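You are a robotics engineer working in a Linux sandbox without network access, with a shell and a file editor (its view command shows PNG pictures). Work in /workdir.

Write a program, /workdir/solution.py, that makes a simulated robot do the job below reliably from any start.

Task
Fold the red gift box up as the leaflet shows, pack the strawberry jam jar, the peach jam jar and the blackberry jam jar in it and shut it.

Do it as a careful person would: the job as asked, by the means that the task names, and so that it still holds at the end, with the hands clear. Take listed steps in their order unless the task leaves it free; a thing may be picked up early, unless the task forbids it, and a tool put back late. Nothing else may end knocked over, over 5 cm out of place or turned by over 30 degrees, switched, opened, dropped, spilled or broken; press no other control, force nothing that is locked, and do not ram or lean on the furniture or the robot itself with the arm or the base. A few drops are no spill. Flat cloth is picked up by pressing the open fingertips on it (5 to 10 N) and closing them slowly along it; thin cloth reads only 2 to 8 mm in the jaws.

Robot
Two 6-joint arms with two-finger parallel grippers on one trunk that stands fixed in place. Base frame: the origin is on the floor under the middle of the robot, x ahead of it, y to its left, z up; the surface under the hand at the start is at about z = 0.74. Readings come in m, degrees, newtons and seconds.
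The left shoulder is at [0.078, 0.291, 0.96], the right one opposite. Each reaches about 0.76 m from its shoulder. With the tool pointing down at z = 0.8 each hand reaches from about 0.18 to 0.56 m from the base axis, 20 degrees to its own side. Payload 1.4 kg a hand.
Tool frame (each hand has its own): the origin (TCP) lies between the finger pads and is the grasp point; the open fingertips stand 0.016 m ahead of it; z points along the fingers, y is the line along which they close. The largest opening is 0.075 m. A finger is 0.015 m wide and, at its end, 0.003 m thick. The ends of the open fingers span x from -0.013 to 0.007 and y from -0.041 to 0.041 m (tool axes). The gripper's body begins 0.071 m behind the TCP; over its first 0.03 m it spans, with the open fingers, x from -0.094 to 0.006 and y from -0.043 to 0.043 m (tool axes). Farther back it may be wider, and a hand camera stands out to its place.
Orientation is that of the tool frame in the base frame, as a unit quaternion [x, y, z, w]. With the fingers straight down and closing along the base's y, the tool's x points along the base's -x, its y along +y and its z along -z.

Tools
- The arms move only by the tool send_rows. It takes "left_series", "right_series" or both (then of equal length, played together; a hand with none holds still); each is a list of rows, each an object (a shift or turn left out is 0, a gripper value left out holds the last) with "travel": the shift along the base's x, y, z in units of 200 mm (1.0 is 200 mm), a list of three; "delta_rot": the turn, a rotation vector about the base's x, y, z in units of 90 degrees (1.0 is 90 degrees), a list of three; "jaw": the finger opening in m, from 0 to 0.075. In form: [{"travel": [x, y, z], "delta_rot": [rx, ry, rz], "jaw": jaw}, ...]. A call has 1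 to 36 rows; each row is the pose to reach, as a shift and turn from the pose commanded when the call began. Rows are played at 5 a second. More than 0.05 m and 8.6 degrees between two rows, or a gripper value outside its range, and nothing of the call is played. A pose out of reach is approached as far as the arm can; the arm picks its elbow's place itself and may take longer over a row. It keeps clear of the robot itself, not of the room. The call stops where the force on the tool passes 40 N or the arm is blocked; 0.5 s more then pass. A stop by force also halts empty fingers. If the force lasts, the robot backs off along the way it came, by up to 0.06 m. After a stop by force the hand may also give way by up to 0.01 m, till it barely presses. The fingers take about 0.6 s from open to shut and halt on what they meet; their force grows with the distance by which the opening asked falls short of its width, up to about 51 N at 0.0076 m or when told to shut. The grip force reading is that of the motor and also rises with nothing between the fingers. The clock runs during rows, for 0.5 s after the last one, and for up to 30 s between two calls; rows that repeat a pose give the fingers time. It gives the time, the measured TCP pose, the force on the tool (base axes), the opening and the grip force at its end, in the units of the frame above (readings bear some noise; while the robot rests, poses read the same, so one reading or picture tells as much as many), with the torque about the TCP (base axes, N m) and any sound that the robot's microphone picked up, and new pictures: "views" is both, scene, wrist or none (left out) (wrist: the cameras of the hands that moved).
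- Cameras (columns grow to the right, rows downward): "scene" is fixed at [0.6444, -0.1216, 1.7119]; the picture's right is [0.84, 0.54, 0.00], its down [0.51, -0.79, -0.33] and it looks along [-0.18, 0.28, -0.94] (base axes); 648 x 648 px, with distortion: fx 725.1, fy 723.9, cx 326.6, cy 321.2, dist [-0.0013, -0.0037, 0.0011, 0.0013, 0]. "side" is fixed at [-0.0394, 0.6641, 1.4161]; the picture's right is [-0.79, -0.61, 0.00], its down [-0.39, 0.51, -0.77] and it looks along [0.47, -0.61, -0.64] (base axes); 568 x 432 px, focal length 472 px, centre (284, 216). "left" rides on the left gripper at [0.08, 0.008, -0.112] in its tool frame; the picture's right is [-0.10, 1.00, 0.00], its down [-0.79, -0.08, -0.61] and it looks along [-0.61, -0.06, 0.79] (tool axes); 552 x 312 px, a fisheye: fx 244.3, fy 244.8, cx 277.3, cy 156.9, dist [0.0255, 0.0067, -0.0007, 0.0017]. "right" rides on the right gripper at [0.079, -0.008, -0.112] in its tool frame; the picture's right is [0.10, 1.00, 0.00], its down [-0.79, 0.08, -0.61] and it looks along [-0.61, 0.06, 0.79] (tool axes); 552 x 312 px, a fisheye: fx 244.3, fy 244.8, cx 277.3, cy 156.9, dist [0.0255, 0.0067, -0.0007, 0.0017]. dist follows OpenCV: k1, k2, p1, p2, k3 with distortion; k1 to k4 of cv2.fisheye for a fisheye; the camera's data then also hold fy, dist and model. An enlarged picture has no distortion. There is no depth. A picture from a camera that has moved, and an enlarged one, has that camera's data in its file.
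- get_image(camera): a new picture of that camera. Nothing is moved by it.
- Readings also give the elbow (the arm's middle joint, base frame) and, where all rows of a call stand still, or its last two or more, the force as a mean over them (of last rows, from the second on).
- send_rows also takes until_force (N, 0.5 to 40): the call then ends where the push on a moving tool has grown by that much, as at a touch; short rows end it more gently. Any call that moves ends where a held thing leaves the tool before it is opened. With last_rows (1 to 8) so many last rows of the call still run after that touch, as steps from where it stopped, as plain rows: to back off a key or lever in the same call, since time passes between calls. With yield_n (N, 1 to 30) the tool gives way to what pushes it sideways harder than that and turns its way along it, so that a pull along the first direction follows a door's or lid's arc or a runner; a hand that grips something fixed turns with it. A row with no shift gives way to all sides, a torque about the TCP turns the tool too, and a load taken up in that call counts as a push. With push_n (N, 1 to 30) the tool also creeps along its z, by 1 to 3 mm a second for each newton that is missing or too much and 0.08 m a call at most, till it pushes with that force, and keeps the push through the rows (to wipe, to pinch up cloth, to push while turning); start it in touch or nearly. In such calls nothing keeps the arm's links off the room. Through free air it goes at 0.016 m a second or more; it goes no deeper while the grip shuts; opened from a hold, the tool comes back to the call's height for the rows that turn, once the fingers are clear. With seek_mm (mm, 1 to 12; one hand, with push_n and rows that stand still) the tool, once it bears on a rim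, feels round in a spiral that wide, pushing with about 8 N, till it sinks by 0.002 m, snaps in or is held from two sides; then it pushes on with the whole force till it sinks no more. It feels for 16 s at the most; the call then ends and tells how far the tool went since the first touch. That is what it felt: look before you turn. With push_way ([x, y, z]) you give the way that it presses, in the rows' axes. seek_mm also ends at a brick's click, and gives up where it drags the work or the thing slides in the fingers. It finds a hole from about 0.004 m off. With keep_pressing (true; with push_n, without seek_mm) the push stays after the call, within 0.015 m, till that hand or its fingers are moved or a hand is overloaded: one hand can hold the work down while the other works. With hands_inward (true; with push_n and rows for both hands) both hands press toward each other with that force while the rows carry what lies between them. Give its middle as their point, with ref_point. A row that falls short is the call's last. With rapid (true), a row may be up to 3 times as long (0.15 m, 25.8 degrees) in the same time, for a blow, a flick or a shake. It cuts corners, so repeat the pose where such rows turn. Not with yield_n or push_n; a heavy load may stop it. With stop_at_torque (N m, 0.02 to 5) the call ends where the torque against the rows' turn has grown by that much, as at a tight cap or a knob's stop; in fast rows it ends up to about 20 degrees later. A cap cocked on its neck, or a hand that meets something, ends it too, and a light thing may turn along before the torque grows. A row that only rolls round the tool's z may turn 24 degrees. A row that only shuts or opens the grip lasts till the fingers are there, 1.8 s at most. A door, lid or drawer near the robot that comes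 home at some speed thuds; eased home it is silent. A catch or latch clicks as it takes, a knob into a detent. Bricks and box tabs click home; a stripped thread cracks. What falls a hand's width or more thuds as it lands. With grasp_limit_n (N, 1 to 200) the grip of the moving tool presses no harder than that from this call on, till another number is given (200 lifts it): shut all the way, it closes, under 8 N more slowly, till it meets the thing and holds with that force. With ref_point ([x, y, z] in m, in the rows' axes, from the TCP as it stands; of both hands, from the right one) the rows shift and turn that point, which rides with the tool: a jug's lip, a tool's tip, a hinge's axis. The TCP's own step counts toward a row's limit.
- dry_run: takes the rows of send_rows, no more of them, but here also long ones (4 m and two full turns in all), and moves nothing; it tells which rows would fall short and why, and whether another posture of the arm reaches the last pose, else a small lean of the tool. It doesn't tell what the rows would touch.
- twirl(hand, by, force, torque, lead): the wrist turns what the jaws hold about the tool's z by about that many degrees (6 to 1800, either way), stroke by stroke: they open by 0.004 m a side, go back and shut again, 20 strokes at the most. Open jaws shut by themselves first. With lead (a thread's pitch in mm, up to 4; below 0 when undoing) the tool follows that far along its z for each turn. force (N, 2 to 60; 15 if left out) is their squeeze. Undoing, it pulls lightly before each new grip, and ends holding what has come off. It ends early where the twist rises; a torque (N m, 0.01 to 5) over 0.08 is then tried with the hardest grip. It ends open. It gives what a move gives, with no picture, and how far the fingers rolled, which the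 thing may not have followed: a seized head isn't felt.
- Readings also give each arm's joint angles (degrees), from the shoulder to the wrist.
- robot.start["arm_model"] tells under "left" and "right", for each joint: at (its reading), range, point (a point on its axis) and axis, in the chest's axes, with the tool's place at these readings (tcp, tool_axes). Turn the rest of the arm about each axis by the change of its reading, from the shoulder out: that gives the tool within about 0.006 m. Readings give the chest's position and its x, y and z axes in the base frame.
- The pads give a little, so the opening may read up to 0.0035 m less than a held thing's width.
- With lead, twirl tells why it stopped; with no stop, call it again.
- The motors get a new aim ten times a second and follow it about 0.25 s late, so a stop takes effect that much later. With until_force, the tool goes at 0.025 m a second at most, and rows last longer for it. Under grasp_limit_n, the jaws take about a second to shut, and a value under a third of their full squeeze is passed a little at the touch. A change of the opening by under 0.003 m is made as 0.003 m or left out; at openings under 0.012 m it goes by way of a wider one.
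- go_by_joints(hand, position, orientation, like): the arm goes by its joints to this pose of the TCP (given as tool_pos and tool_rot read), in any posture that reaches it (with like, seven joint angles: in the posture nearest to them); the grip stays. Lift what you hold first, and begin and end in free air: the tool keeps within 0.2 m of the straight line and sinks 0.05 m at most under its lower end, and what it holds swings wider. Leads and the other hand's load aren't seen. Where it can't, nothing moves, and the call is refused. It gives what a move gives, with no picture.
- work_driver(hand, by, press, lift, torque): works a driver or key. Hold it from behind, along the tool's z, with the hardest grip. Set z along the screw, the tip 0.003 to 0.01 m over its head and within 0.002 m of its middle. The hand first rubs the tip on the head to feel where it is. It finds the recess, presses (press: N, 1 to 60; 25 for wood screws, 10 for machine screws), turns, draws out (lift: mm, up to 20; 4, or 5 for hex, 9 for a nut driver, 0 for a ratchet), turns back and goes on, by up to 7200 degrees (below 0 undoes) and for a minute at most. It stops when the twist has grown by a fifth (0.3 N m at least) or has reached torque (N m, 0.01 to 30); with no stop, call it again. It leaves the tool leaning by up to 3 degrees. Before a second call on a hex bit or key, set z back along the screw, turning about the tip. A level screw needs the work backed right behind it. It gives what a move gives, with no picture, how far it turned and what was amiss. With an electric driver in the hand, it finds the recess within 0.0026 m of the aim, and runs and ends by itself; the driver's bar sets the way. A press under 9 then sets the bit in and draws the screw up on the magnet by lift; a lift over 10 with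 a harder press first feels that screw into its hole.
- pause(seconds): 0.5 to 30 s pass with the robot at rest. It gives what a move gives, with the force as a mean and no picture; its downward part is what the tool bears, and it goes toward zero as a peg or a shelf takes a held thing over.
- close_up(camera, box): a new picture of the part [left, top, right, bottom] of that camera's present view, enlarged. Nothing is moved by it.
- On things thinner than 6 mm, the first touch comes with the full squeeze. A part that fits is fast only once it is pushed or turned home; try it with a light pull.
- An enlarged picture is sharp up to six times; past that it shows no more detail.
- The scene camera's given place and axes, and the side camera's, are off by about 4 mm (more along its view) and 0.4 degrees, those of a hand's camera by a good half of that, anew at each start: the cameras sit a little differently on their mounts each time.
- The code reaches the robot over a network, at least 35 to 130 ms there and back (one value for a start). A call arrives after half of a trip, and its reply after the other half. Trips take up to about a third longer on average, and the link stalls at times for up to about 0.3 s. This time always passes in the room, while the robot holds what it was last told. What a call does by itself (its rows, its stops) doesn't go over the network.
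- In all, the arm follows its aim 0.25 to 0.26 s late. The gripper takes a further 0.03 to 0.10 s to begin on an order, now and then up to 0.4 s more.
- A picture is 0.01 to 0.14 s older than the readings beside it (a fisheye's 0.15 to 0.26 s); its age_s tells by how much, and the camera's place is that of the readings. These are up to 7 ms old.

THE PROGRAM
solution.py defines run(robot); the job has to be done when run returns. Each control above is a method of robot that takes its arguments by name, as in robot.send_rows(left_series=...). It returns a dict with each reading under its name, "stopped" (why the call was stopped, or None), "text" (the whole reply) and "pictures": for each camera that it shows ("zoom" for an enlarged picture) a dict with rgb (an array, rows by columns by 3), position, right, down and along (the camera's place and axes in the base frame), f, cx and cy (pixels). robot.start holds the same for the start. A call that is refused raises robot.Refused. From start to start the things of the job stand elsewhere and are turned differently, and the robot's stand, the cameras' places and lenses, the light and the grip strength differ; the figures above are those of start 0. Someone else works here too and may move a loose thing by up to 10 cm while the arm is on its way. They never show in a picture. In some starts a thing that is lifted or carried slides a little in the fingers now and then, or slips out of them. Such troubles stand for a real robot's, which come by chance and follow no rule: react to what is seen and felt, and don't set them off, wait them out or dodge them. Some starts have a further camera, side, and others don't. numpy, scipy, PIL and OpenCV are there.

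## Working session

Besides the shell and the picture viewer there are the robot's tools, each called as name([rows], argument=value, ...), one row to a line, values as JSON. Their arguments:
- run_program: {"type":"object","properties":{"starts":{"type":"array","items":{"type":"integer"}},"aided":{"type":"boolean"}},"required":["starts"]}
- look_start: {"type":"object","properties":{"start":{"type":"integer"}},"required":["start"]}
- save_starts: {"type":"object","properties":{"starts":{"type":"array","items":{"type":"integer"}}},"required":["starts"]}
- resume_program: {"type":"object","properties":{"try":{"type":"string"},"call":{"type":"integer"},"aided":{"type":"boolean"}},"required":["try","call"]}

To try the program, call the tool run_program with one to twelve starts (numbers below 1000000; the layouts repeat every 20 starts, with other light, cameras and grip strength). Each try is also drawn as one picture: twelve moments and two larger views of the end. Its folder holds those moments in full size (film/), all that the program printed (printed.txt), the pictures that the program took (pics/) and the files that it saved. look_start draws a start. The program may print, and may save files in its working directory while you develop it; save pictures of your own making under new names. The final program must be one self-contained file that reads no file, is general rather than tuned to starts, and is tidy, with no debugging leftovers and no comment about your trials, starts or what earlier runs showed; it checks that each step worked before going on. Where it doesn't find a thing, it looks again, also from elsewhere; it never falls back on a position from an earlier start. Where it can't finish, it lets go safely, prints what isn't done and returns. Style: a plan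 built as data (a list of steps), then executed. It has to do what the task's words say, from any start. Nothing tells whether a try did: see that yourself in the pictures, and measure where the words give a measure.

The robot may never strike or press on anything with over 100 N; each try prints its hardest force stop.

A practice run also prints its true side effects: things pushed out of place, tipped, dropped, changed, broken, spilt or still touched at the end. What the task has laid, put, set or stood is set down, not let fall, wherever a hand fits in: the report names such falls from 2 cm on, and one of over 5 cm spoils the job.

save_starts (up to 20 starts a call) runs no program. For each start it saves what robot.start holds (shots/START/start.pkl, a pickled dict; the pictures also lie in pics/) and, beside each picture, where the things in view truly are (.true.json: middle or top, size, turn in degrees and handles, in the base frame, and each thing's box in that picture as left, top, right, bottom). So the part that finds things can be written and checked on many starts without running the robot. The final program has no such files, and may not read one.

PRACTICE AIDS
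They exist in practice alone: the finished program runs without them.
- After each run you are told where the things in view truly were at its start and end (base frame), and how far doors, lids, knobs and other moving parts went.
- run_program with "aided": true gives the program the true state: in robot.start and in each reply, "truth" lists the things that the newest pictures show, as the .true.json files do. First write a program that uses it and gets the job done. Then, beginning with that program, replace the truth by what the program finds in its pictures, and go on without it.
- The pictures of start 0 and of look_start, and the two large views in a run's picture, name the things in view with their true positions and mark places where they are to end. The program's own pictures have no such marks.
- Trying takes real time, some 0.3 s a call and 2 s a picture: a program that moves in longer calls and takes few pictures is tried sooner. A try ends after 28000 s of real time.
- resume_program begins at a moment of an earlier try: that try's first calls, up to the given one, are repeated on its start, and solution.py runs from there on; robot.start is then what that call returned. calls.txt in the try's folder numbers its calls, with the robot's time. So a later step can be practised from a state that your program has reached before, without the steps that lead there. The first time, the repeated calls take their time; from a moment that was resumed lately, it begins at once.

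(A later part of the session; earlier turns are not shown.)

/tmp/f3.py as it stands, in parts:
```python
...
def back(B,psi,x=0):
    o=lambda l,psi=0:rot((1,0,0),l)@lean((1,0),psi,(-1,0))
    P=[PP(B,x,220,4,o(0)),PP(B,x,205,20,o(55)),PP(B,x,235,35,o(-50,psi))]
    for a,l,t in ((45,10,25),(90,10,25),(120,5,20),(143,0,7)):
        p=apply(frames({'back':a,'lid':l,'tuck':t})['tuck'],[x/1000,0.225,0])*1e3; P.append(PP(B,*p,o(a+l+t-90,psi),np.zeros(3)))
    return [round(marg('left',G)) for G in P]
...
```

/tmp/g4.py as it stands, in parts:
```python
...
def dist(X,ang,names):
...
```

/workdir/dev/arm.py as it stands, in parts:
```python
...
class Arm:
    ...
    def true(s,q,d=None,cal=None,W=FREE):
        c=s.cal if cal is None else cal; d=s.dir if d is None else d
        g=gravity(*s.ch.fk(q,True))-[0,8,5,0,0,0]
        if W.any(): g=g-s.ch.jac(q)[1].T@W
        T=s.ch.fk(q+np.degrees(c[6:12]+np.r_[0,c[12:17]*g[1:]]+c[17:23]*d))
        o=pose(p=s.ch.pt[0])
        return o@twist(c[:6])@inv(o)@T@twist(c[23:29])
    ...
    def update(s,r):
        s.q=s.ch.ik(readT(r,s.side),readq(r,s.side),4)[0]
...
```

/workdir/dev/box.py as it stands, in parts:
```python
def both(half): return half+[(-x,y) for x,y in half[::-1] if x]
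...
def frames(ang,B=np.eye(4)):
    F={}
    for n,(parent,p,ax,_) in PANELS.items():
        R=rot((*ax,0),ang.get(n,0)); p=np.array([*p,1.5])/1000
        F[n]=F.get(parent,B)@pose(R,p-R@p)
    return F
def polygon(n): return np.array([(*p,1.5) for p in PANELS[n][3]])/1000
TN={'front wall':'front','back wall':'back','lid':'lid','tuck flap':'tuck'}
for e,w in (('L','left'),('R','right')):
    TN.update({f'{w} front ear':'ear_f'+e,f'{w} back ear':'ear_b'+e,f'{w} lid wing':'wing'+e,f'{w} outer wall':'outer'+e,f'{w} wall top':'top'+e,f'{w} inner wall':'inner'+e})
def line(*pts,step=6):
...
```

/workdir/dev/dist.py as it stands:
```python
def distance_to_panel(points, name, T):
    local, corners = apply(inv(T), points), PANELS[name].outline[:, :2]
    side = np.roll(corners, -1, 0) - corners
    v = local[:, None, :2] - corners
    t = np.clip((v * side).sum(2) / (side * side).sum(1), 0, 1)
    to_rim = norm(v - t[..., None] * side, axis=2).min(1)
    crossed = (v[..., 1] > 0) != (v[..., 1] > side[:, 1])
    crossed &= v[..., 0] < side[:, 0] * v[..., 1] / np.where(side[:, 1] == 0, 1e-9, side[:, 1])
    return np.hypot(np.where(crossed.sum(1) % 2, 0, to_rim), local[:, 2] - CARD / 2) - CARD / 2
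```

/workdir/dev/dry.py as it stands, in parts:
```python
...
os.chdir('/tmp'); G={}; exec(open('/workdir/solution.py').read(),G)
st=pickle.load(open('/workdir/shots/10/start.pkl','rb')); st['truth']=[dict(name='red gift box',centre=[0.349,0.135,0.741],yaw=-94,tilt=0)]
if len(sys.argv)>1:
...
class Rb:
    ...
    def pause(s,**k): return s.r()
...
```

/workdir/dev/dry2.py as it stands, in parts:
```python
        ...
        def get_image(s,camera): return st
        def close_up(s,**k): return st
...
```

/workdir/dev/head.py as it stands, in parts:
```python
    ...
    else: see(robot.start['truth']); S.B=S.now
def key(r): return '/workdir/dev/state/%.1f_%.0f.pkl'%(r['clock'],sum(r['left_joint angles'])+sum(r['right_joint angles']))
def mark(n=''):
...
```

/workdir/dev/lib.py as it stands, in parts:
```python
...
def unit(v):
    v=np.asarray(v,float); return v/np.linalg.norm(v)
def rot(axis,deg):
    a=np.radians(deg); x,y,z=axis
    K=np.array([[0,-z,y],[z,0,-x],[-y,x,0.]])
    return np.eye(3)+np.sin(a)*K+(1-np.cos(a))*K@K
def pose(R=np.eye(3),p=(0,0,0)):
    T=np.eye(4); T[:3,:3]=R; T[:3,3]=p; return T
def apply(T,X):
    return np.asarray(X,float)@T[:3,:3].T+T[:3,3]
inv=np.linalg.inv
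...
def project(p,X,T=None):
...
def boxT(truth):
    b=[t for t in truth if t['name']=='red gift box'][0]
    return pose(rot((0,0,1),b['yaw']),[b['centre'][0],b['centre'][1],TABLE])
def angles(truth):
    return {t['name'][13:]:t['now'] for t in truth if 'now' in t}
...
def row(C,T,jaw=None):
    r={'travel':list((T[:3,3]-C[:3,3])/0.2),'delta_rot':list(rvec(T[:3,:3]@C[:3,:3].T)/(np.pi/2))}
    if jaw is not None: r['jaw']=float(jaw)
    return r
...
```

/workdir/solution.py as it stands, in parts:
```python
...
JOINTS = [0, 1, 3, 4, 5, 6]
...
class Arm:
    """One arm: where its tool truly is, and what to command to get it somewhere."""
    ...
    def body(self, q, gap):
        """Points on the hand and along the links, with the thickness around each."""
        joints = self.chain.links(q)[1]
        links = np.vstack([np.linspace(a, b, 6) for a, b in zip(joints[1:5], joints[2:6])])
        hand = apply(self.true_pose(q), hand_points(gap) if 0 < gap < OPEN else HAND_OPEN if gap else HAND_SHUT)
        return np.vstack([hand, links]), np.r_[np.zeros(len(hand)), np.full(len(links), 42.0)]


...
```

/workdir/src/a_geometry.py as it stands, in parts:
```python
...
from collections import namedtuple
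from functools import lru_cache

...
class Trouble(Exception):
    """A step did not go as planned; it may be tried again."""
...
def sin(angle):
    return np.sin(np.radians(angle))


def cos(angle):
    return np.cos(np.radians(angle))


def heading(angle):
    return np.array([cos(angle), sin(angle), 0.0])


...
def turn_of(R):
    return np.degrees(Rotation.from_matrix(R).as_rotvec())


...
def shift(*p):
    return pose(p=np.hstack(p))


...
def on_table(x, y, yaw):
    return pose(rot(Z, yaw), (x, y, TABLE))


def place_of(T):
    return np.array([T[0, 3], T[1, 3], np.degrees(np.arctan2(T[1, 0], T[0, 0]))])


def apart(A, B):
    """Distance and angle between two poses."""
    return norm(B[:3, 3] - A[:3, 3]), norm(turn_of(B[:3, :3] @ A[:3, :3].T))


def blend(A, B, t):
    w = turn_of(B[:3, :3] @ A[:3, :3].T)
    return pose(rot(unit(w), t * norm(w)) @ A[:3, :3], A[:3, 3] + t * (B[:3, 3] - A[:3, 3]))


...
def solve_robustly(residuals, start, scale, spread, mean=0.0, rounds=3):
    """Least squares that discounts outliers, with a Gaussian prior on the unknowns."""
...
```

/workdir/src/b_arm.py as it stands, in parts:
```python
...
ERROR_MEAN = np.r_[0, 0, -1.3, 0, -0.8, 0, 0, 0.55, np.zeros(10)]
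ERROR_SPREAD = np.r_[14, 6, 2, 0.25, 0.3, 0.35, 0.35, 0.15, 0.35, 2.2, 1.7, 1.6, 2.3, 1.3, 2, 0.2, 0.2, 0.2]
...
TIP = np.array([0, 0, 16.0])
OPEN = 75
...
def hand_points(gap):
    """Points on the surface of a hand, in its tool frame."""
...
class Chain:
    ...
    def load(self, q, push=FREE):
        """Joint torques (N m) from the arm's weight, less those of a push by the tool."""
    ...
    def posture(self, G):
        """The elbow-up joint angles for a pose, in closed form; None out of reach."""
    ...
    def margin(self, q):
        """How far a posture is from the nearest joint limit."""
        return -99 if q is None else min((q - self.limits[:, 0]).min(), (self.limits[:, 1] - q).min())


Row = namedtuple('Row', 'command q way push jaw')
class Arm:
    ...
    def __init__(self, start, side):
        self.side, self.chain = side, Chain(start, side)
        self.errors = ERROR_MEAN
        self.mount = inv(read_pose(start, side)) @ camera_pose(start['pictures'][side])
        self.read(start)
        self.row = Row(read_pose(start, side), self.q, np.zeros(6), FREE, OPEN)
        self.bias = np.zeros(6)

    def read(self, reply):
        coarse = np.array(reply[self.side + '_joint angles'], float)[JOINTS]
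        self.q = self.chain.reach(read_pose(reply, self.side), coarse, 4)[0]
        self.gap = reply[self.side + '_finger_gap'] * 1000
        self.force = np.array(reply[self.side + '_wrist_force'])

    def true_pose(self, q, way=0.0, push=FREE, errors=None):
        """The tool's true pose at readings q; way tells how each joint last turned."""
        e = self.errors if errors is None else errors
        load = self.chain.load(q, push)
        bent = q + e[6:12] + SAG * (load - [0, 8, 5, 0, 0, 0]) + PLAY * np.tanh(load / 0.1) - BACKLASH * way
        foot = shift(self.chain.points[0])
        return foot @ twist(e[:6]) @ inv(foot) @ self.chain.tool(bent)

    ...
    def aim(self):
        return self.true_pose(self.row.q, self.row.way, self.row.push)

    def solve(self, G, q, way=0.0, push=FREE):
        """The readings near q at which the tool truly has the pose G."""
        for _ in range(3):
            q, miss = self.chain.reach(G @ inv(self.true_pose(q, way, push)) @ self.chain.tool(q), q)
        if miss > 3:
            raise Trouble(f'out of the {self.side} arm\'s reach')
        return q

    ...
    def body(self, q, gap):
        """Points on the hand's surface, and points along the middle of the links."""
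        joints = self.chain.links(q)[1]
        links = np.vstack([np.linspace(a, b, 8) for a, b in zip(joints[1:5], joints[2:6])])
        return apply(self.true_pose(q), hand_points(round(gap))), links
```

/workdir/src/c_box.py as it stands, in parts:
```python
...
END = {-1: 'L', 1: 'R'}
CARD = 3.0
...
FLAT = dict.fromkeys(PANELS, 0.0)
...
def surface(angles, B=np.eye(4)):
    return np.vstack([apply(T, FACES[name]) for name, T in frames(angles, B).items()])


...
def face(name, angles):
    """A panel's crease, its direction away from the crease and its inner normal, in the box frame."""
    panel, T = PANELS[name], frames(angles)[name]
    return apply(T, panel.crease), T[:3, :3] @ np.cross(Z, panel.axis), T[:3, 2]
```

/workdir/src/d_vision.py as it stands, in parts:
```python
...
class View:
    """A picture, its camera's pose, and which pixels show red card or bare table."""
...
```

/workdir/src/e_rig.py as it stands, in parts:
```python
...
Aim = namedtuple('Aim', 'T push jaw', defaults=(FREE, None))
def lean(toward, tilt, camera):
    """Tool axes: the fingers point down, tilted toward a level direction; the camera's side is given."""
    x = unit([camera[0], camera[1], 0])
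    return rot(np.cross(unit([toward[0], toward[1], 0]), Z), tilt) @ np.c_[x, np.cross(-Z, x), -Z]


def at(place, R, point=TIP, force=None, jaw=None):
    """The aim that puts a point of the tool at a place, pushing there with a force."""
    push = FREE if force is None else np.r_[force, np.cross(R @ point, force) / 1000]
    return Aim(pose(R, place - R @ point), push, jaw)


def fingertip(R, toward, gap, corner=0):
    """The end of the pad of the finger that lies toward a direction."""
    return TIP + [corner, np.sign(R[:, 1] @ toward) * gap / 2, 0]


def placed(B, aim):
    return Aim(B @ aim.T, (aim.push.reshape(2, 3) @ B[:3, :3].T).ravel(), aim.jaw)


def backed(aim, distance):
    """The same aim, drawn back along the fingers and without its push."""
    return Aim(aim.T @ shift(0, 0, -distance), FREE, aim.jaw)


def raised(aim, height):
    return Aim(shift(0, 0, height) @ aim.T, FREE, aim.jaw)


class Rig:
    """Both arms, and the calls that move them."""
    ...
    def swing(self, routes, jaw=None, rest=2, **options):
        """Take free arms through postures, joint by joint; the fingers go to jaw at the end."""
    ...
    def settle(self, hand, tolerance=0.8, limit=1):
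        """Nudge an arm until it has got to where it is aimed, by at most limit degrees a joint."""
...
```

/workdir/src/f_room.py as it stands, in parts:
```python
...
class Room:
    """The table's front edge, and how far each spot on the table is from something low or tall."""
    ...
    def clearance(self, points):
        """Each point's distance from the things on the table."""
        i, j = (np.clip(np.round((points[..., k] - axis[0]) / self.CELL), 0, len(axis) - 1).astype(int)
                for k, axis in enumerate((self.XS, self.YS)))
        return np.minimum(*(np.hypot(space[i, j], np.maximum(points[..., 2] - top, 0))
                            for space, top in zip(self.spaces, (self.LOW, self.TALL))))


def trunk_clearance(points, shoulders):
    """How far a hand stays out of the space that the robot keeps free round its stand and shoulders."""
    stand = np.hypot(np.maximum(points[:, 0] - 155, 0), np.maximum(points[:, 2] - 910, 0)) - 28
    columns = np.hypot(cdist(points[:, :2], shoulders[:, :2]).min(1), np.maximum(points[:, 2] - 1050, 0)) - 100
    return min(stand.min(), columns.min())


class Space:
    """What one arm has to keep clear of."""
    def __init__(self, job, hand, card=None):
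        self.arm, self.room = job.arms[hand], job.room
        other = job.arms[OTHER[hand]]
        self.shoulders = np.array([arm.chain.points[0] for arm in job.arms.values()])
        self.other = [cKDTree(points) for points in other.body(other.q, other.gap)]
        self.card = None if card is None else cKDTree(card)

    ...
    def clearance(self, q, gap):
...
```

View /tmp/m.png

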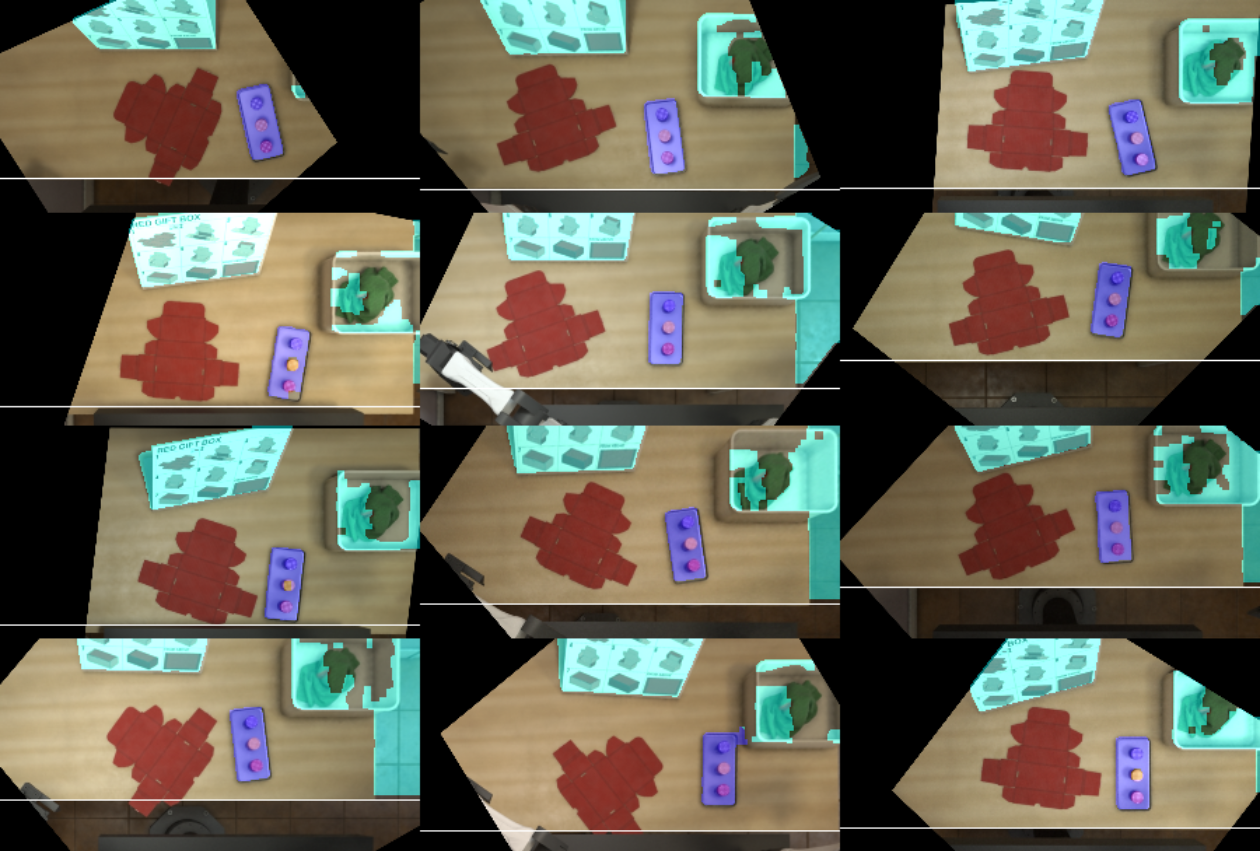

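```bash
cd /workdir; python3 - <<'E'
p='/workdir/src/b_arm.py'; s=open(p).read()
s=s.replace("        self.bias = np.zeros(6)\n","        self.bias, self.cargo = np.zeros(6), np.zeros((0, 3))\n")
s=s.replace("return apply(self.true_pose(q), hand_points(round(gap))), links","return apply(self.true_pose(q), np.vstack([hand_points(round(gap)), self.cargo])), links")
s=s.replace("Points on the hand's surface, and","Points on the hand and what it carries, and")
open(p,'w').write(s)
E
cat > src/g_job.py <<'E'
# ---------------------------------------------------------------- the job

def expect(fact, otherwise):
    if not fact:
        raise Trouble(otherwise)


class Job:
    """What the robot knows, and the moves that the steps share.  Aims are given in the box frame."""

    def __init__(self, robot):
        self.robot, self.rig, self.room = robot, Rig(robot), Room()
        self.arms = self.rig.arms
        self.B, self.angles = None, dict(FLAT)
        self.jars = {}
        self.holds = {}     # what each hand is holding the box by

    def look(self, hand=None, **doubts):
        pass

    def tool(self, hand):
        return inv(self.B) @ self.arms[hand].now

    def move(self, hand, aims, **options):
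        return self.rig.move(hand, [placed(self.B, aim) for aim in aims], **options)

    def travel(self, hand, aim):
        """Go through free air to an aim in the base frame."""
        arm = self.arms[hand]
        q = arm.chain.posture(aim.T)
        expect(arm.chain.margin(q) > -3, f'out of the {hand} arm\'s reach')
        route = Space(self, hand, surface(self.angles, self.B)).route(arm.row.q, arm.solve(aim.T, q), arm.gap)
        self.rig.swing({hand: route}, aim.jaw, grasp_limit_n=10 if aim.jaw == 0 else 200)

    def approach(self, hand, aim):
        """Go to an aim near the box and look; follow the box if it is no longer where it was."""
        self.let_go(hand)
        for _ in range(4):
            before = self.B
            self.travel(hand, placed(self.B, aim))
            self.look(hand)
            if apart(before @ aim.T, self.B @ aim.T)[0] < 12:
                return
        raise Trouble('the box does not stay put')

    def park(self, hand):
        self.let_go(hand)
        self.travel(hand, parking(hand))

    def pinch(self, hand, force, low=1.2, high=4.2):
        """Shut the fingers, and check that they hold card of about this thickness."""
        gap = self.rig.grip(hand, 0, force, rows=5)
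        expect(low < gap < high, f'the {hand} fingers shut to {gap:.1f} mm')

    def let_go(self, hand):
        """End a hold: stop pressing, open and draw back."""
        if self.holds.pop(hand, None):
            here = Aim(self.arms[hand].now)
            self.rig.move(hand, [here], rest=0)
            if self.arms[hand].gap > 1:
                expect(self.rig.grip(hand, 28) > 24, f'the {hand} fingers do not open')
            self.rig.move(hand, [backed(here, 55)], speed=14, rest=0)

    def carry(self, hand, aim, place):
        """Slide the box to a new place by the pinch that aim stands for."""
        start, goal = shift(0, 0, 2) @ self.B, shift(0, 0, 2) @ on_table(*place)
        self.rig.move(hand, [placed(blend(start, goal, t), aim) for t in np.linspace(0, 1, 12)], speed=15, rest=0)
        self.B = on_table(*place)
        self.move(hand, [aim])


def parking(hand):
    s = 1 if hand == 'left' else -1
    return Aim(pose(lean(X, 0, (-0.6, -0.8 * s)), (230, 540 * s, 980)))


E
cat > src/j_sides.py <<'E'
# ---------------------------------------------------------------- the side walls

HAND_AT = {-1: 'left', 1: 'right'}


def side_axes(e, tilt, sweep):
    """Tool axes for work on a side wall: tilted outward, and reaching in from the front by sweep."""
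    return rot(e * Y, tilt) @ lean(Y, sweep, -Y)


def outward(e, angle):
    """The direction that rises by an angle from pointing out of the box's end."""
    return np.array([e * cos(angle), 0, sin(angle)])


def scoop(e, outer, fold, tilt, lap, off=0):
    """The outer finger under the inner wall's free edge, lapping it by lap."""
    top = np.interp(fold, [20, 55], [0, 10])
    crease, along, normal = face('inner' + END[e], {'outer' + END[e]: outer, 'top' + END[e]: top,
                                                    'inner' + END[e]: fold - top})
    R, up = side_axes(e, tilt, 15), outward(e, 90 - tilt)
    tip = crease + 58 * along - CARD / 2 * normal - lap * (up if up @ normal > 0 else along)
    return at(tip + off * outward(e, -tilt) - 12 * Y, R, fingertip(R, e * X, 60), jaw=60)


def deep_pinch(e, outer, slope, gap, beyond=0.5, off=0):
    """The fingers astride the inner wall and the wall's top, their ends at the outer wall's top crease."""
    crease, along, _ = face('outer' + END[e], {'outer' + END[e]: outer})
    R = side_axes(e, 90 - slope, 23)
    tip = crease + 58.5 * along + beyond * outward(e, slope) + (CARD / 2 + off) * outward(e, slope - 90)
    return at(tip - 12 * Y, R, fingertip(R, e * X, max(gap, CARD), 6), jaw=gap)


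def prop(e, outer, tilt, gap, lap, sweep=30, inward=0, down=0, jaw=None):
    """The outer fingertip on the outer wall, lap below its top."""
    crease, along, normal = face('outer' + END[e], {'outer' + END[e]: outer})
    R, up = side_axes(e, tilt, sweep), outward(e, 90 - tilt)
    tip = crease + 59 * along - CARD / 2 * normal - lap * (up if up @ normal > 0 else along)
    return at(tip - 10 * Y, R, fingertip(R, e * X, gap, 6), inward * normal - down * Z, gap if jaw is None else jaw)


def crease_top(job, e):
    """Lift the side flap and crease it where the wall's top begins, so that it will roll over there."""
    hand, start = HAND_AT[e], scoop(e, 0, 20, 32, 16, off=5)
    job.approach(hand, backed(start, 50))
    job.move(hand, [backed(start, 20)])
    job.rig.settle(hand)
    job.move(hand, [start], speed=8, rest=0)
    job.move(hand, [scoop(e, outer, np.interp(outer, [0, 6], [32, 55]), 32, np.interp(outer, [0, 15], [17, 22]))
                    for outer in (0, 3, 6, 15, 25, 40, 55, 70)], speed=10)
    job.move(hand, [scoop(e, 45, 35, 35, 30), deep_pinch(e, 42, 50, 60, 21, 3), deep_pinch(e, 42, 50, 60, off=2),
                    deep_pinch(e, 42, 48, 8, off=1)], speed=8)
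    job.rig.settle(hand)
    job.move(hand, [deep_pinch(e, 42, 46, 3)], rest=0)
    job.pinch(hand, 200)
    job.move(hand, [deep_pinch(e, *bend, 0) for bend in ((33, 65), (20, 82), (8, 95), (2, 101), (0, 105))],
             speed=6, spin=4)
    job.move(hand, [deep_pinch(e, 30, 92, 0), prop(e, 28, 5, 30, 3, 23)], speed=8)
    job.move(hand, [backed(prop(e, 28, 5, 30, 3, 23), 85)], rest=0)
    job.angles.update({'outer' + END[e]: 25, 'top' + END[e]: 46, 'inner' + END[e]: 17})


def roll_side(job, e):
    """Raise the outer wall, roll the inner one over the ears and press its tab home; keep hold of it."""
    hand, start = HAND_AT[e], prop(e, 22, 22, OPEN, 11, 25)
    job.approach(hand, backed(start, 85))
    job.move(hand, [start], speed=12, rest=0)
    job.move(hand, [prop(e, outer, tilt, OPEN, 10, 25, push) for outer, tilt, push in
                    ((30, 28, 0), (40, 38, 0.5), (55, 50, 1), (70, 58, 2), (80, 62, 2.5), (88, 62, 2.5))], speed=8)
    for tilt, gap, lap, inward, down in ((60, 46, 16, 2.5, 3), (25, 46, 18, 1.5, 3), (10, 43, 20, 1, 2),
                                         (0, 30, 28, 0, 1), (0, 20, 33, 0, 0)):
        job.move(hand, [prop(e, 89, tilt, gap, lap, 28, inward, down)], speed=4, rest=1)
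        tip = apply(job.tool(hand), fingertip(side_axes(e, 0, 0), e * X, gap, 6))
        expect(job.arms[hand].gap < gap + 5 and tip[2] < 57, 'the inner wall does not roll over')
    clicks = job.rig.clicks
    for _ in range(3):
        job.move(hand, [prop(e, 97, -7, 9, 36, jaw=0)], speed=4, grasp_limit_n=200)
        job.move(hand, [prop(e, 90, 0, 9, 36, jaw=0)], speed=4)
        job.pinch(hand, 6, 6, 12)
        for down in (7, 10, 13):
            if job.rig.clicks == clicks:
                job.move(hand, [prop(e, 90, 0, 9, 36, down=down, jaw=0)])
        if job.rig.clicks > clicks:
            break
    job.holds[hand] = 'side'
    expect(job.rig.clicks > clicks, 'the tab did not click')
    job.angles.update({name + END[e]: 90 for name in ('outer', 'top', 'inner')})
    job.move(hand, [prop(e, 90, 0, 9, 36, down=8, jaw=0)], grasp_limit_n=30)


def hold_side(job, e, place=None):
    """Pinch a finished side wall, slide the box to a place by it and hold it down."""
    hand, grip = HAND_AT[e], prop(e, 90, 0, 9, 30, jaw=0)
    if job.holds.get(hand) != 'side':
        job.approach(hand, backed(grip._replace(jaw=28), 60))
        job.move(hand, [grip._replace(jaw=28)], speed=12)
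        job.holds[hand] = 'side'
        job.pinch(hand, 30, 6, 12)
    if place is not None:
        job.carry(hand, Aim(job.tool(hand)), place)
    job.move(hand, [Aim(job.tool(hand), prop(e, 90, 0, 9, 30, down=8).push)])


E
cat > src/k_pack.py <<'E'
# ---------------------------------------------------------------- the jars

JAR_WIDTH, JAR_HEIGHT = 42.0, 35.0
JAR_GRIP = np.array([-6, 0, 8.0])       # the point of the tool that goes 11 mm under the middle of a jar's lid


def on_jar(top, toward, tilt, jaw):
    return at(top - 11 * Z, lean(toward, tilt, -toward), JAR_GRIP, jaw=jaw)


def pack_jar(job, name, slot):
    """Take a jar by its lid and stand it in the box, slot mm from the middle."""
    hand = 'right'
    arm = job.arms[hand]
    top = job.jars[name]
    toward = unit((top - arm.chain.points[0]) * [1, 1, 0])
    tilt = next((tilt for tilt in range(20, 51, 5) if min(
        arm.chain.margin(arm.chain.posture(raised(on_jar(top, toward, tilt, 0), up).T)) for up in (0, 60)) > 12), 50)
    job.let_go(hand)
    job.travel(hand, raised(on_jar(top, toward, tilt, 66), 55))
    job.rig.move(hand, [raised(on_jar(top, toward, tilt, 66), 8), on_jar(top, toward, tilt, 66)], speed=12)
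    job.rig.settle(hand, 1.5)
    job.pinch(hand, 30, 36, 45)
    rim = [top + JAR_WIDTH / 2 * heading(a) - JAR_HEIGHT * Z for a in range(0, 360, 30)]
    arm.cargo = apply(inv(arm.now), rim)
    job.rig.move(hand, [raised(on_jar(top, toward, tilt, 0), 60)], speed=15, rest=0)
    down = on_jar(np.array([slot, 2, CARD + JAR_HEIGHT]), -X, tilt, None)
    job.approach(hand, raised(down, 75))
    job.move(hand, [raised(down, 42)], speed=12)
    job.rig.settle(hand)
    job.move(hand, [raised(down, -2)], speed=6)
    arm.cargo = arm.cargo[:0]
    job.rig.grip(hand, 52)
    job.move(hand, [raised(down, 70)], speed=12, rest=0)


# ---------------------------------------------------------------- the lid

def on_wing(e, angles, wing, gap, push=0, jaw=None):
    """The front fingertip on a wing's outside; the other finger is behind the lid."""
    T = frames({**angles, 'wing' + END[e]: wing})['wing' + END[e]]
    R = rot(X, angles['back'] + angles['lid'] - 90) @ lean(-e * X, 60, e * X)
    point = fingertip(R, -Y, gap + np.interp(wing, [40, 140], [7, 0]), -6)
    return at(apply(T, (e * 115.4, 156.4, 0)), R, point, push * T[:3, 2], gap if jaw is None else jaw)


def fold_wing(job, e):
    """Fold a wing right over onto the lid, so that it springs back square; keep hold of both."""
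    hand = HAND_AT[e]
    lid = {'back': job.angles['back'], 'lid': job.angles['lid']}
    behind = placed(shift(0, 18, 0), on_wing(e, lid, 0, 46))
    job.approach(hand, backed(behind, 40))
    job.move(hand, [behind], rest=0)
    lid['back'] = 88
    job.move(hand, [on_wing(e, lid, wing, np.interp(wing, [90, 120, 160], [46, 37, 18]),
                            np.interp(wing, [0, 60, 100, 130], [0, 2, 2, 0])) for wing in range(0, 161, 20)], speed=7)
    job.move(hand, [on_wing(e, lid, 172, 8)], speed=5, rest=0, grasp_limit_n=12)
    job.holds[hand] = 'wing'
    job.pinch(hand, 12, 2, 14)
    job.angles.update({**lid, 'wing' + END[e]: 172})


def free_wing(job, e):
    hand, lid = HAND_AT[e], {'back': job.angles['back'], 'lid': job.angles['lid']}
    del job.holds[hand]
    path = [on_wing(e, lid, wing, gap) for wing, gap in ((160, 20), (130, 38), (100, 48), (70, 48))]
    job.move(hand, [*path, backed(path[-1], 50)], speed=10, rest=0, grasp_limit_n=200)
    job.angles['wing' + END[e]] = 91


def on_tuck(lid, tuck, tilt, gap, force=(0, 0, 0), reach=33, back=88):
    """The front fingertip on the tuck flap's outside; the other finger is over the lid."""
    crease, along, normal = face('tuck', {'back': back, 'lid': lid, 'tuck': tuck})
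    R = rot(-X, -tilt) @ lean(X, 5, -X)
    point = fingertip(R, -Y, gap + np.interp(lid + tuck, [40, 140], [5, 0]))
    return at(crease + reach * along - CARD / 2 * normal, R, point, np.array(force, float), gap)


E
cat > dev/aid.py <<'E'
# ---- development harness: truth instead of pictures, a log of every call, saved states for resuming
import pickle, os, sys, inspect
TN={'front wall':'front','back wall':'back','lid':'lid','tuck flap':'tuck'}
for e,w in (('L','left'),('R','right')):
    TN.update({f'{w} front ear':'front ear'+e,f'{w} back ear':'back ear'+e,f'{w} lid wing':'wing'+e,f'{w} outer wall':'outer'+e,f'{w} wall top':'top'+e,f'{w} inner wall':'inner'+e})
class Spy:
    def __init__(s,robot):
        s.r=robot; s.start=robot.start; s.Refused=robot.Refused; s.n=0; s.ang={}; s.B=None; s.jars={}; s.z=(0,0); s.clock=0; s.job=None; s.log=open('log.txt','w'); s.shown={}; s.k=0; s.see(robot.start)
    def see(s,r):
        s.clock=r.get('clock',s.clock)
        for t in r.get('truth',[]):
            n=t['name']
            if n=='red gift box': s.B=on_table(t['centre'][0]*1e3,t['centre'][1]*1e3,t['yaw']); s.z=(t['centre'][2]*1e3-741,t['tilt'])
            elif n[13:] in TN: s.ang[TN[n[13:]]]=t['now']
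            elif 'jam' in n: s.jars[n.split()[0]]=(np.array(t['centre'])*1e3+JAR_HEIGHT/2*Z,t['tilt'])
    def __getattr__(s,name):
        f=getattr(s.r,name)
        def call(**k):
            r=f(**k); s.n+=1; s.see(r); s.last=r
            odd={x:r[x] for x in r if not x.startswith(('left_','right_','chest','arm_m')) and x not in ('text','clock','pictures','truth') and r[x]}
            if odd: s.say('   !!',str(odd)[:230])
            return r
        return call
    def say(s,*a): print(*a,file=s.log,flush=True)
    def report(s,hands):
        job=s.job; st=[f for f in inspect.stack(0)[2:] if f.function not in ('move','play','<module>','run','main')]
        name='/'.join(f.function for f in st[:2][::-1]); i=lambda v:','.join('%.0f'%x for x in v); out=[f'{s.n} {s.clock:.0f}s {name}']
        B=s.B if s.B is not None else job.B
        if B is not None and job.B is not None:
            for h in hands:
                a=job.arms[h]; out.append(f"{h[0]}({i(apply(inv(B)@a.now,TIP))}) e({i(B[:3,:3].T@(apply(a.now,TIP)-apply(a.aim,TIP)))}) g{a.gap:.1f}")
            for k,v in s.ang.items():
                if abs(v-s.shown.get(k,0))>0.9: out.append(f'{k.replace(" ","")}={v:.0f}'); s.shown[k]=v
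            d=np.r_[place_of(inv(job.B)@B),s.z]
            if abs(d).max()>1.6: out.append('box '+i(d))
            for k,(p,t) in s.jars.items():
                if norm(p-s.shown.get(k,p))>1.5: out.append(f'{k[:5]}({i(apply(inv(B),p))})t{t}')
                if k not in s.shown or norm(p-s.shown[k])>1.5: s.shown[k]=p
        s.say(*out)
def spy_on(job):
    spy=job.robot; spy.job=job
_play=Rig.play
def play(self,plans,*a,**k):
    try: return _play(self,plans,*a,**k)
    finally: self.robot.report(list(plans))
Rig.play=play
def true_look(job,hand=None,**doubts):
    spy=job.robot; job.B=spy.B if spy.B is not None else job.B; job.angles.update(spy.ang); job.jars.update({k:p for k,(p,t) in spy.jars.items()})
def snap(job,name,camera='scene',half=190):
    spy=job.robot; spy.k+=1; v=View(spy.get_image(camera=camera)['pictures'][camera]); rgb=v.picture['rgb']
    if half:
        u=v.project(apply(job.B,[0,20,50]))[0]; w=half*v.picture['f']/norm(v.T[:3,3]-job.B[:3,3]); size=np.array(rgb.shape[1::-1])-1
        rgb=spy.close_up(camera=camera,box=[int(x) for x in (*np.clip(u-w,0,size),*np.clip(u+w,0,size))])['pictures']['zoom']['rgb']
    cv2.imwrite(f'p{spy.k:02d}_{name}_{camera}.png',rgb[...,::-1])
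def key(r): return '/workdir/dev/state/n%.1f_%.0f.pkl'%(r['clock'],sum(r['left_joint angles'])+sum(r['right_joint angles']))
def mark(job,name=''):
    spy=job.robot; r=spy.pause(seconds=0.5); job.robot=job.rig.robot=None
    pickle.dump((flatten(job),spy.n,spy.ang,spy.B,spy.jars,spy.shown),open(key(r),'wb')); job.robot=job.rig.robot=spy
    spy.say('MARK',name,spy.n,r['clock'])
def flatten(job):
    arms={h:{**{k:v for k,v in a.__dict__.items() if k!='chain'},'row':tuple(a.row),'chain':a.chain.__dict__} for h,a in job.arms.items()}
    return dict(job={k:v for k,v in job.__dict__.items() if k not in ('robot','rig','room','arms')},room=job.room.__dict__,arms=arms,rig={k:v for k,v in job.rig.__dict__.items() if k not in ('robot','arms')})
def restore(robot,file=None):
    spy=Spy(robot); d,spy.n,ang,B,jars,spy.shown=pickle.load(open(file or key(robot.start),'rb')); spy.ang={**ang,**spy.ang}; spy.jars={**jars,**spy.jars}; spy.B=B if spy.B is None else spy.B
    spy.start=pickle.load(open('/workdir/shots/10/start.pkl','rb')); job=Job(spy); job.__dict__.update(d['job']); job.room.__dict__.update(d['room']); job.rig.__dict__.update(d['rig'])
    for h,a in job.arms.items():
        x=d['arms'][h]; a.chain.__dict__.update(x.pop('chain')); a.__dict__.update(x); a.row=Row(*a.row)
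    spy.job=job; return job
E
cat > dev/conv.py <<'E'
# convert the old state at 064:264 to the new form
import glob
exec(''.join(open(f).read() for f in sorted(glob.glob('/workdir/src/[a-k]_*.py')))+open('/workdir/dev/aid.py').read())
f=glob.glob('/workdir/dev/state/569.8*')[0]; st=pickle.load(open(f,'rb')); start=pickle.load(open('/workdir/shots/10/start.pkl','rb'))
G={}; exec(''.join(open(f'/workdir/dev/{n}.py').read() for n in ('lib','box','arm')),G)
class Rb: start=start
job=Job(Rb); mm=lambda T:pose(T[:3,:3],T[:3,3]*1e3); rng=np.random.default_rng(0)
for h,a in job.arms.items():
    o=G['Arm'](start,h); o.__dict__.update(st[h]); Q=[]
    while len(Q)<60:
        q=a.chain.posture(pose(lean(heading(rng.uniform(0,360)),rng.uniform(0,55),heading(180+rng.uniform(-100,100))),np.r_[380,140,820]+rng.uniform(-1,1,3)*[80,160,50]))
        if a.chain.margin(q)>10: Q.append(q)
    Ts=[mm(o.true(q,np.zeros(6))) for q in Q]
    def res(e): return np.concatenate([np.r_[apply(T:=a.true_pose(q,errors=e),TIP)-apply(C,TIP),2*turn_of(T[:3,:3]@C[:3,:3].T)] for q,C in zip(Q,Ts)])
    a.errors,r,_=solve_robustly(res,ERROR_MEAN,10.,ERROR_SPREAD*10,ERROR_MEAN); print(h,a.errors.round(2),r.reshape(-1,6).std(0).round(2))
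    a.q=o.q; a.row=Row(mm(o.cmd),o.goal,o.dir,o.W,o.jaw*1e3); a.bias=o.bias; a.gap=8.9 if h=='left' else 30
job.B=mm(st['B']); job.angles={k.replace('ear_f','front ear').replace('ear_b','back ear'):v for k,v in st['ang'].items()}; job.holds={'left':'side'}
pickle.dump((flatten(job),264,job.angles,job.B,{},dict(job.angles)),open(f.replace('state/','state/n'),'wb')); print(f,job.angles)
E
python3 dev/conv.py; grep -n "def angles" -A3 dev/box.py dev/lib.py
```

```text
left [-8.19 -3.56 -0.28  0.05 -1.14 -0.14  0.14  0.61  0.26 -2.32  1.28 -2.02  0.    0.    0.    0.    0.    0.  ] [0.92 1.24 0.53 0.53 0.68 0.3 ]
right [ 7.41  0.51 -1.65 -0.31 -0.86 -0.11 -0.1   0.42  0.44  0.82 -0.81 -1.95  0.    0.    0.    0.    0.    0.  ] [0.43 0.4  0.28 0.23 0.23 0.16]
/workdir/dev/state/569.8_566.pkl {'base': 0, 'front': 89.5, 'back': 71.8, 'lid': 0.9, 'tuck': 19.4, 'front earL': 89.4, 'back earL': 89.3, 'wingL': 1.9, 'outerL': 89.7, 'topL': 81.0, 'innerL': 99.4, 'front earR': 85.2, 'back earR': 91.0, 'wingR': 0.5, 'outerR': 0.8, 'topR': -0.6, 'innerR': 20.1}
dev/lib.py:83:def angles(truth):
dev/lib.py-84-    return {t['name'][13:]:t['now'] for t in truth if 'now' in t}
dev/lib.py-85-def between(A,B,t):
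dev/lib.py-86-    return pose(rmat(t*rvec(B[:3,:3]@A[:3,:3].T))@A[:3,:3],A[:3,3]+t*(B[:3,3]-A[:3,3]))
```

```bash
cd /workdir; sed -i 's/rot(-X, -tilt)/rot(X, tilt)/' src/k_pack.py
cat > dev/mk.sh <<'E'
cd /workdir; cat src/[a-y]_*.py dev/aid.py dev/$1.py > solution.py
E
cat > dev/dry3.py <<'E'
# offline dry run on an ideal robot.  usage: dry3.py [state clock]
import sys,os,glob,time
os.chdir('/tmp'); exec(open('/workdir/solution.py').read()); exec(open('/workdir/dev/dist.py').read())
st=pickle.load(open('/workdir/shots/10/start.pkl','rb'))
st['truth']=[dict(name=n+' jam jar',centre=[x,y,.7615],tilt=0) for n,x,y in (('strawberry',.284,-.252),('peach',.357,-.235),('blackberry',.430,-.218))]
if len(sys.argv)>1:
    F=sorted(glob.glob('/workdir/dev/state/n%s*pkl'%sys.argv[1]),key=os.path.getmtime)[-1]; key=lambda r:F if r is st else '/tmp/dry.pkl'
class Rb:
    start=st; Refused=Exception; t=0.
    def send_rows(s,**k):
        s.t+=0.6+0.2*len(k.get('left_series') or k['right_series']); return dict(st,stopped=None,clock=s.t,truth=[],text='')
    def pause(s,**k): return dict(st,clock=s.t,truth=[])
Arm.read=lambda s,r:None if hasattr(s,'q') else s.__dict__.update(q=np.array(r[s.side+'_joint angles'],float)[JOINTS],gap=75)
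snap=lambda *a,**k:None; expect=lambda *a:None; true_look=lambda job,*a,**k:job.jars.update({k:p for k,(p,t) in job.robot.jars.items()}) ; Job.look=true_look
W={}
def play(self,plans,*a,**k):
    job=self.robot.job; name='/'.join(f.function for f in [f for f in inspect.stack(0)[1:] if f.function not in ('move','play','<module>','run','main','swing')][:2][::-1])
    for h,rows in plans.items():
        sp=Space(job,h); arm=job.arms[h]; w=W.setdefault((name,h[0]),{})
        for row in rows[::2]:
            H,Lk=arm.body(row.q,row.jaw); d=dict(joint=arm.chain.margin(row.q),trunk=trunk_clearance(H,sp.shoulders),room=min(job.room.clearance(H).min(),job.room.clearance(Lk).min()-42),arms=min(t.query(P)[0].min()-a-b for t,a in zip(sp.other,(0,42)) for P,b in ((H,0),(Lk,42)))-20)
            for x,v in d.items(): w[x]=min(w.get(x,999),round(v))
    r=_play(self,plans,*a,**k)
    for h in plans: a=job.arms[h]; a.q=a.row.q; a.gap=max(a.row.jaw,2.5)
    self.clicks+=1; job.robot.B=None; return r
Rig.play=play; rb=Rb(); t0=time.time()
try: run(rb)
finally:
    for k,w in W.items():
        bad={x:v for x,v in w.items() if v<8}
        if bad: print(k,bad)
    print('sim %.0f s, cpu %.0f s'%(rb.t,time.time()-t0))
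E
cat > dev/x1.py <<'E'
def run(robot):
    Job.look=true_look; job=restore(robot)
    try:
        crease_top(job,1); mark(job); roll_side(job,1); mark(job)
        job.park('left'); snap(job,'rolled'); hold_side(job,1,(380,110,-90)); job.let_go('right'); mark(job)
        for name,slot in (('strawberry',48),('peach',0),('blackberry',-48)): job.look(); pack_jar(job,name,slot)
        job.park('right'); snap(job,'packed'); mark(job)
        hold_side(job,-1); fold_wing(job,1); snap(job,'wingR'); fold_wing(job,-1); snap(job,'wingL'); mark(job)
        free_wing(job,-1); free_wing(job,1); job.park('right'); snap(job,'wings'); mark(job)
    except Trouble as t: print('TROUBLE',t); snap(job,'trouble')
E
sh dev/mk.sh x1; python3 dev/dry3.py 569.8
```

```text
('approach/travel', 'r') {'trunk': -13}
('pinch/grip', 'r') {'trunk': -28}
('pack_jar/travel', 'r') {'trunk': -28}
('pack_jar', 'r') {'trunk': -28}
sim 117 s, cpu 2 sTraceback (most recent call last):
  File "/workdir/dev/dry3.py", line 27, in <module>
    try: run(rb)
         ~~~^^^^
  File "<string>", line 1125, in run
  File "<string>", line 1001, in pack_jar
  File "<string>", line 834, in approach
  File "<string>", line 826, in travel
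  File "<string>", line 288, in solve
  File "<string>", line 268, in true_pose
  File "<string>", line 189, in load
  File "<string>", line 172, in links
TypeError: unsupported operand type(s) for -: 'NoneType' and 'float'
```

```bash
cd /workdir; python3 - <<'E'
p='/workdir/src/g_job.py'; s=open(p).read()
s=s.replace("expect(arm.chain.margin(q) > -3, f'out of the {hand} arm\\'s reach')","expect(q is not None, f'out of the {hand} arm\\'s reach')")
s=s.replace('''    def travel(self, hand, aim):''','''    def ease(self, hand, aims):
        """The least room (mm, or degrees of a joint) that an arm has at these aims in the base frame."""
        arm, least = self.arms[hand], np.inf
        for aim in aims:
            q = arm.chain.posture(aim.T)
            if q is None:
                return -99
            points = apply(aim.T, hand_points(round(aim.jaw or 0))[::3])
            least = min(least, arm.chain.margin(q), self.room.clearance(points[points[:, 2] > aim.T[2, 3] + 20]).min(),
                        trunk_clearance(points, self.shoulders) + 5)
        return least

    def travel(self, hand, aim):''')
s=s.replace("        self.arms = self.rig.arms\n","        self.arms = self.rig.arms\n        self.shoulders = np.array([arm.chain.points[0] for arm in self.arms.values()])\n")
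open(p,'w').write(s)
p='/workdir/src/f_room.py'; s=open(p).read()
s=s.replace("        self.shoulders = np.array([arm.chain.points[0] for arm in job.arms.values()])\n","").replace("self.arm, self.room = job.arms[hand], job.room","self.arm, self.room, self.shoulders = job.arms[hand], job.room, job.shoulders")
open(p,'w').write(s)
p='/workdir/src/k_pack.py'; s=open(p).read()
a=s.index("    toward = unit((top - arm"); b=s.index("    job.let_go(hand)")
s=s[:a]+"    toward, tilt = choose_grasp(job, top, slot)\n"+s[b:]
s=s.replace('''def pack_jar(''','''def in_slot(slot, tilt):
    return on_jar(np.array([slot, 2, CARD + JAR_HEIGHT]), -X, tilt, JAR_WIDTH)


def choose_grasp(job, top, slot):
    """The way to lean the right hand that leaves it most room, both at the jar and in the box."""
    def worth(azimuth, tilt):
        taking = [raised(on_jar(top, heading(azimuth), tilt, 66), up) for up in (0, 60)]
        return min(job.ease('right', taking), setting[tilt], 20) - 0.1 * tilt - 0.02 * abs(azimuth - 50)
    setting = {tilt: job.ease('right', [placed(job.B, raised(in_slot(slot, tilt), up)) for up in (0, 75)])
               for tilt in range(20, 36 if slot > 0 else 51, 5)}
    azimuth, tilt = max(product(range(-60, 151, 15), setting), key=lambda choice: worth(*choice))
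    return heading(azimuth), tilt


def pack_jar(''')
s=s.replace("down = on_jar(np.array([slot, 2, CARD + JAR_HEIGHT]), -X, tilt, None)","down = in_slot(slot, tilt)._replace(jaw=None)")
open(p,'w').write(s)
E
sed -i 's/^from functools import lru_cache/from functools import lru_cache\nfrom itertools import product/' src/a_geometry.py
sed -i 's/(380,110,-90)/(350,80,-95)/' dev/x1.py; sh dev/mk.sh x1; python3 dev/dry3.py 569.8; cat /tmp/log.txt | tail -42 | cut -c1-70
```

```text
('hold_side/carry', 'r') {'trunk': -2}
('hold_side', 'r') {'trunk': -3}
('let_go', 'r') {'trunk': -23}
('let_go/grip', 'r') {'trunk': -2}
('pack_jar/travel', 'r') {'trunk': -24}
('approach/travel', 'l') {'joint': 4, 'trunk': -16}
('hold_side', 'l') {'trunk': -10}
('approach/let_go', 'l') {'trunk': -7}
('fold_wing', 'l') {'joint': 7}
('free_wing', 'l') {'joint': 5}
sim 192 s, cpu 4 s
MARK  275 25.60000000000001
MARK  288 48.400000000000006
MARK  299 66.60000000000001
MARK  328 137.39999999999995
MARK  346 180.19999999999996
MARK  350 192.39999999999995
```

```bash
cd /workdir; sed -i 's/(350,80,-95)/(385,70,-90)/' dev/x1.py; sed -i 's/hand, grip = HAND_AT\[e\], prop(e, 90, 0, 9, 30, jaw=0)/hand, grip = HAND_AT[e], prop(e, 90, 0, 9, 30, 26, jaw=0)/' src/j_sides.py; sh dev/mk.sh x1; python3 dev/dry3.py 569.8; python3 - <<'E'
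import pickle
st=pickle.load(open('/workdir/shots/10/start.pkl','rb')); print(st['arm_model']['left']['range'])
E
```

```text
('approach/travel', 'l') {'joint': 7}
sim 195 s, cpu 3 s
[[-148.0, 173.0], [-88.0, 118.0], [0.0, 0.0], [2.0, 175.0], [-88.0, 88.0], [2.0, 178.0], [-118.0, 118.0]]
```

resume_program(try="064_start10", call=264, aided=true)

```text
start 10: the program ran to its end; ended at 813 s after 122 calls; force stops 0; side effects: none; picture: runs/067_start10/film.png
truly, at the start (base frame, m): red gift box middle [0.349, 0.135, 0.741], turned -94.0 degrees; strawberry jam jar middle [0.284, -0.252, 0.761], turned -77.0 degrees; red gift box inside top [0.353, 0.135, 0.743], turned -94.0 degrees; peach jam jar middle [0.357, -0.235, 0.761], turned -77.0 degrees; blackberry jam jar middle [0.43, -0.218, 0.761], turned -77.0 degrees; tasting jar tray middle [0.357, -0.235, 0.746], turned -77.0 degrees; red gift box front wall middle [0.274, 0.14, 0.741], turned to 0.0 degrees (shut 90.0, open 0.0); red gift box right front ear middle [0.268, 0.033, 0.741], turned to -0.0 degrees (shut 90.0, open 0.0); red gift box right outer wall middle [0.341, 0.015, 0.741], turned to -0.0 degrees (shut 90.0, open 0.0); red gift box right inner wall middle [0.336, -0.049, 0.741], turned to -0.0 degrees (shut 90.0, open 0.0); red gift box back wall middle [0.425, 0.13, 0.741], turned to -0.0 degrees (shut 90.0, open 0.0); red gift box right wall top middle [0.338, -0.017, 0.741], turned to -0.0 degrees (shut 90.0, open 0.0); red gift box right back ear middle [0.415, 0.022, 0.741], turned to 0.0 degrees (shut 90.0, open 0.0); red gift box left front ear middle [0.283, 0.247, 0.741], turned to -0.0 degrees (shut 90.0, open 0.0); red gift box left outer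 wall middle [0.358, 0.255, 0.741], turned to -0.0 degrees (shut 90.0, open 0.0); red gift box left back ear middle [0.43, 0.237, 0.741], turned to 0.0 degrees (shut 90.0, open 0.0)
truly, at the end (base frame, m): red gift box middle [0.356, 0.081, 0.741], turned -92.0 degrees; strawberry jam jar middle [0.354, 0.032, 0.76], turned -63.0 degrees; red gift box inside top [0.36, 0.081, 0.743], turned -92.0 degrees; peach jam jar middle [0.352, 0.082, 0.76], turned -32.0 degrees; blackberry jam jar middle [0.355, 0.123, 0.76], turned -33.0 degrees; red gift box left lid wing middle [0.412, 0.156, 0.845], turned to 97.9 degrees (shut 90.0, open 0.0); red gift box left wall top middle [0.359, 0.169, 0.8], turned to 79.7 degrees (shut 90.0, open 0.0); red gift box left back ear middle [0.394, 0.168, 0.774], turned to 89.7 degrees (shut 90.0, open 0.0); red gift box left outer wall middle [0.359, 0.172, 0.771], turned to 89.6 degrees (shut 90.0, open 0.0); red gift box left inner wall middle [0.359, 0.165, 0.773], turned to 99.5 degrees (shut 90.0, open 0.0); red gift box left front ear middle [0.332, 0.17, 0.769], turned to 89.4 degrees (shut 90.0, open 0.0); red gift box lid middle [0.43, 0.079, 0.841], turned to 4.3 degrees (shut 90.0, open 0.0); red gift box tuck flap middle [0.439, 0.079, 0.91], turned to 13.6 degrees (shut 90.0, open 0.0); red gift box back wall middle [0.411, 0.08, 0.769], turned to 72.9 degrees (shut 90.0, open 0.0); red gift box front wall middle [0.309, 0.083, 0.77], turned to 89.5 degrees (shut 90.0, open 0.0); red gift box right lid wing middle [0.422, -0.02, 0.842], turned to 15.0 degrees (shut 90.0, open 0.0)
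truly, parts that move: red gift box front wall turns from 90 (shut) to 0 (open) degrees: 0 at the start, 0 to 89.5 on the way, 89.5 at the end; red gift box right front ear turns from 90 (shut) to 0 (open) degrees: -0 at the start, -0 to 96.2 on the way, 89.4 at the end; red gift box right outer wall turns from 90 (shut) to 0 (open) degrees: -0 at the start, -0 to 90.7 on the way, 89.5 at the end; red gift box right inner wall turns from 90 (shut) to 0 (open) degrees: -0 at the start, -0 to 112.8 on the way, 94.7 at the end; red gift box back wall turns from 90 (shut) to 0 (open) degrees: -0 at the start, -0 to 72.9 on the way, 72.9 at the end; red gift box right wall top turns from 90 (shut) to 0 (open) degrees: -0 at the start, -1.4 to 96.4 on the way, 84.6 at the end; red gift box right back ear turns from 90 (shut) to 0 (open) degrees: 0 at the start, 0 to 91 on the way, 89.7 at the end; red gift box left front ear turns from 90 (shut) to 0 (open) degrees: -0 at the start, -0 to 90 on the way, 89.4 at the end
```

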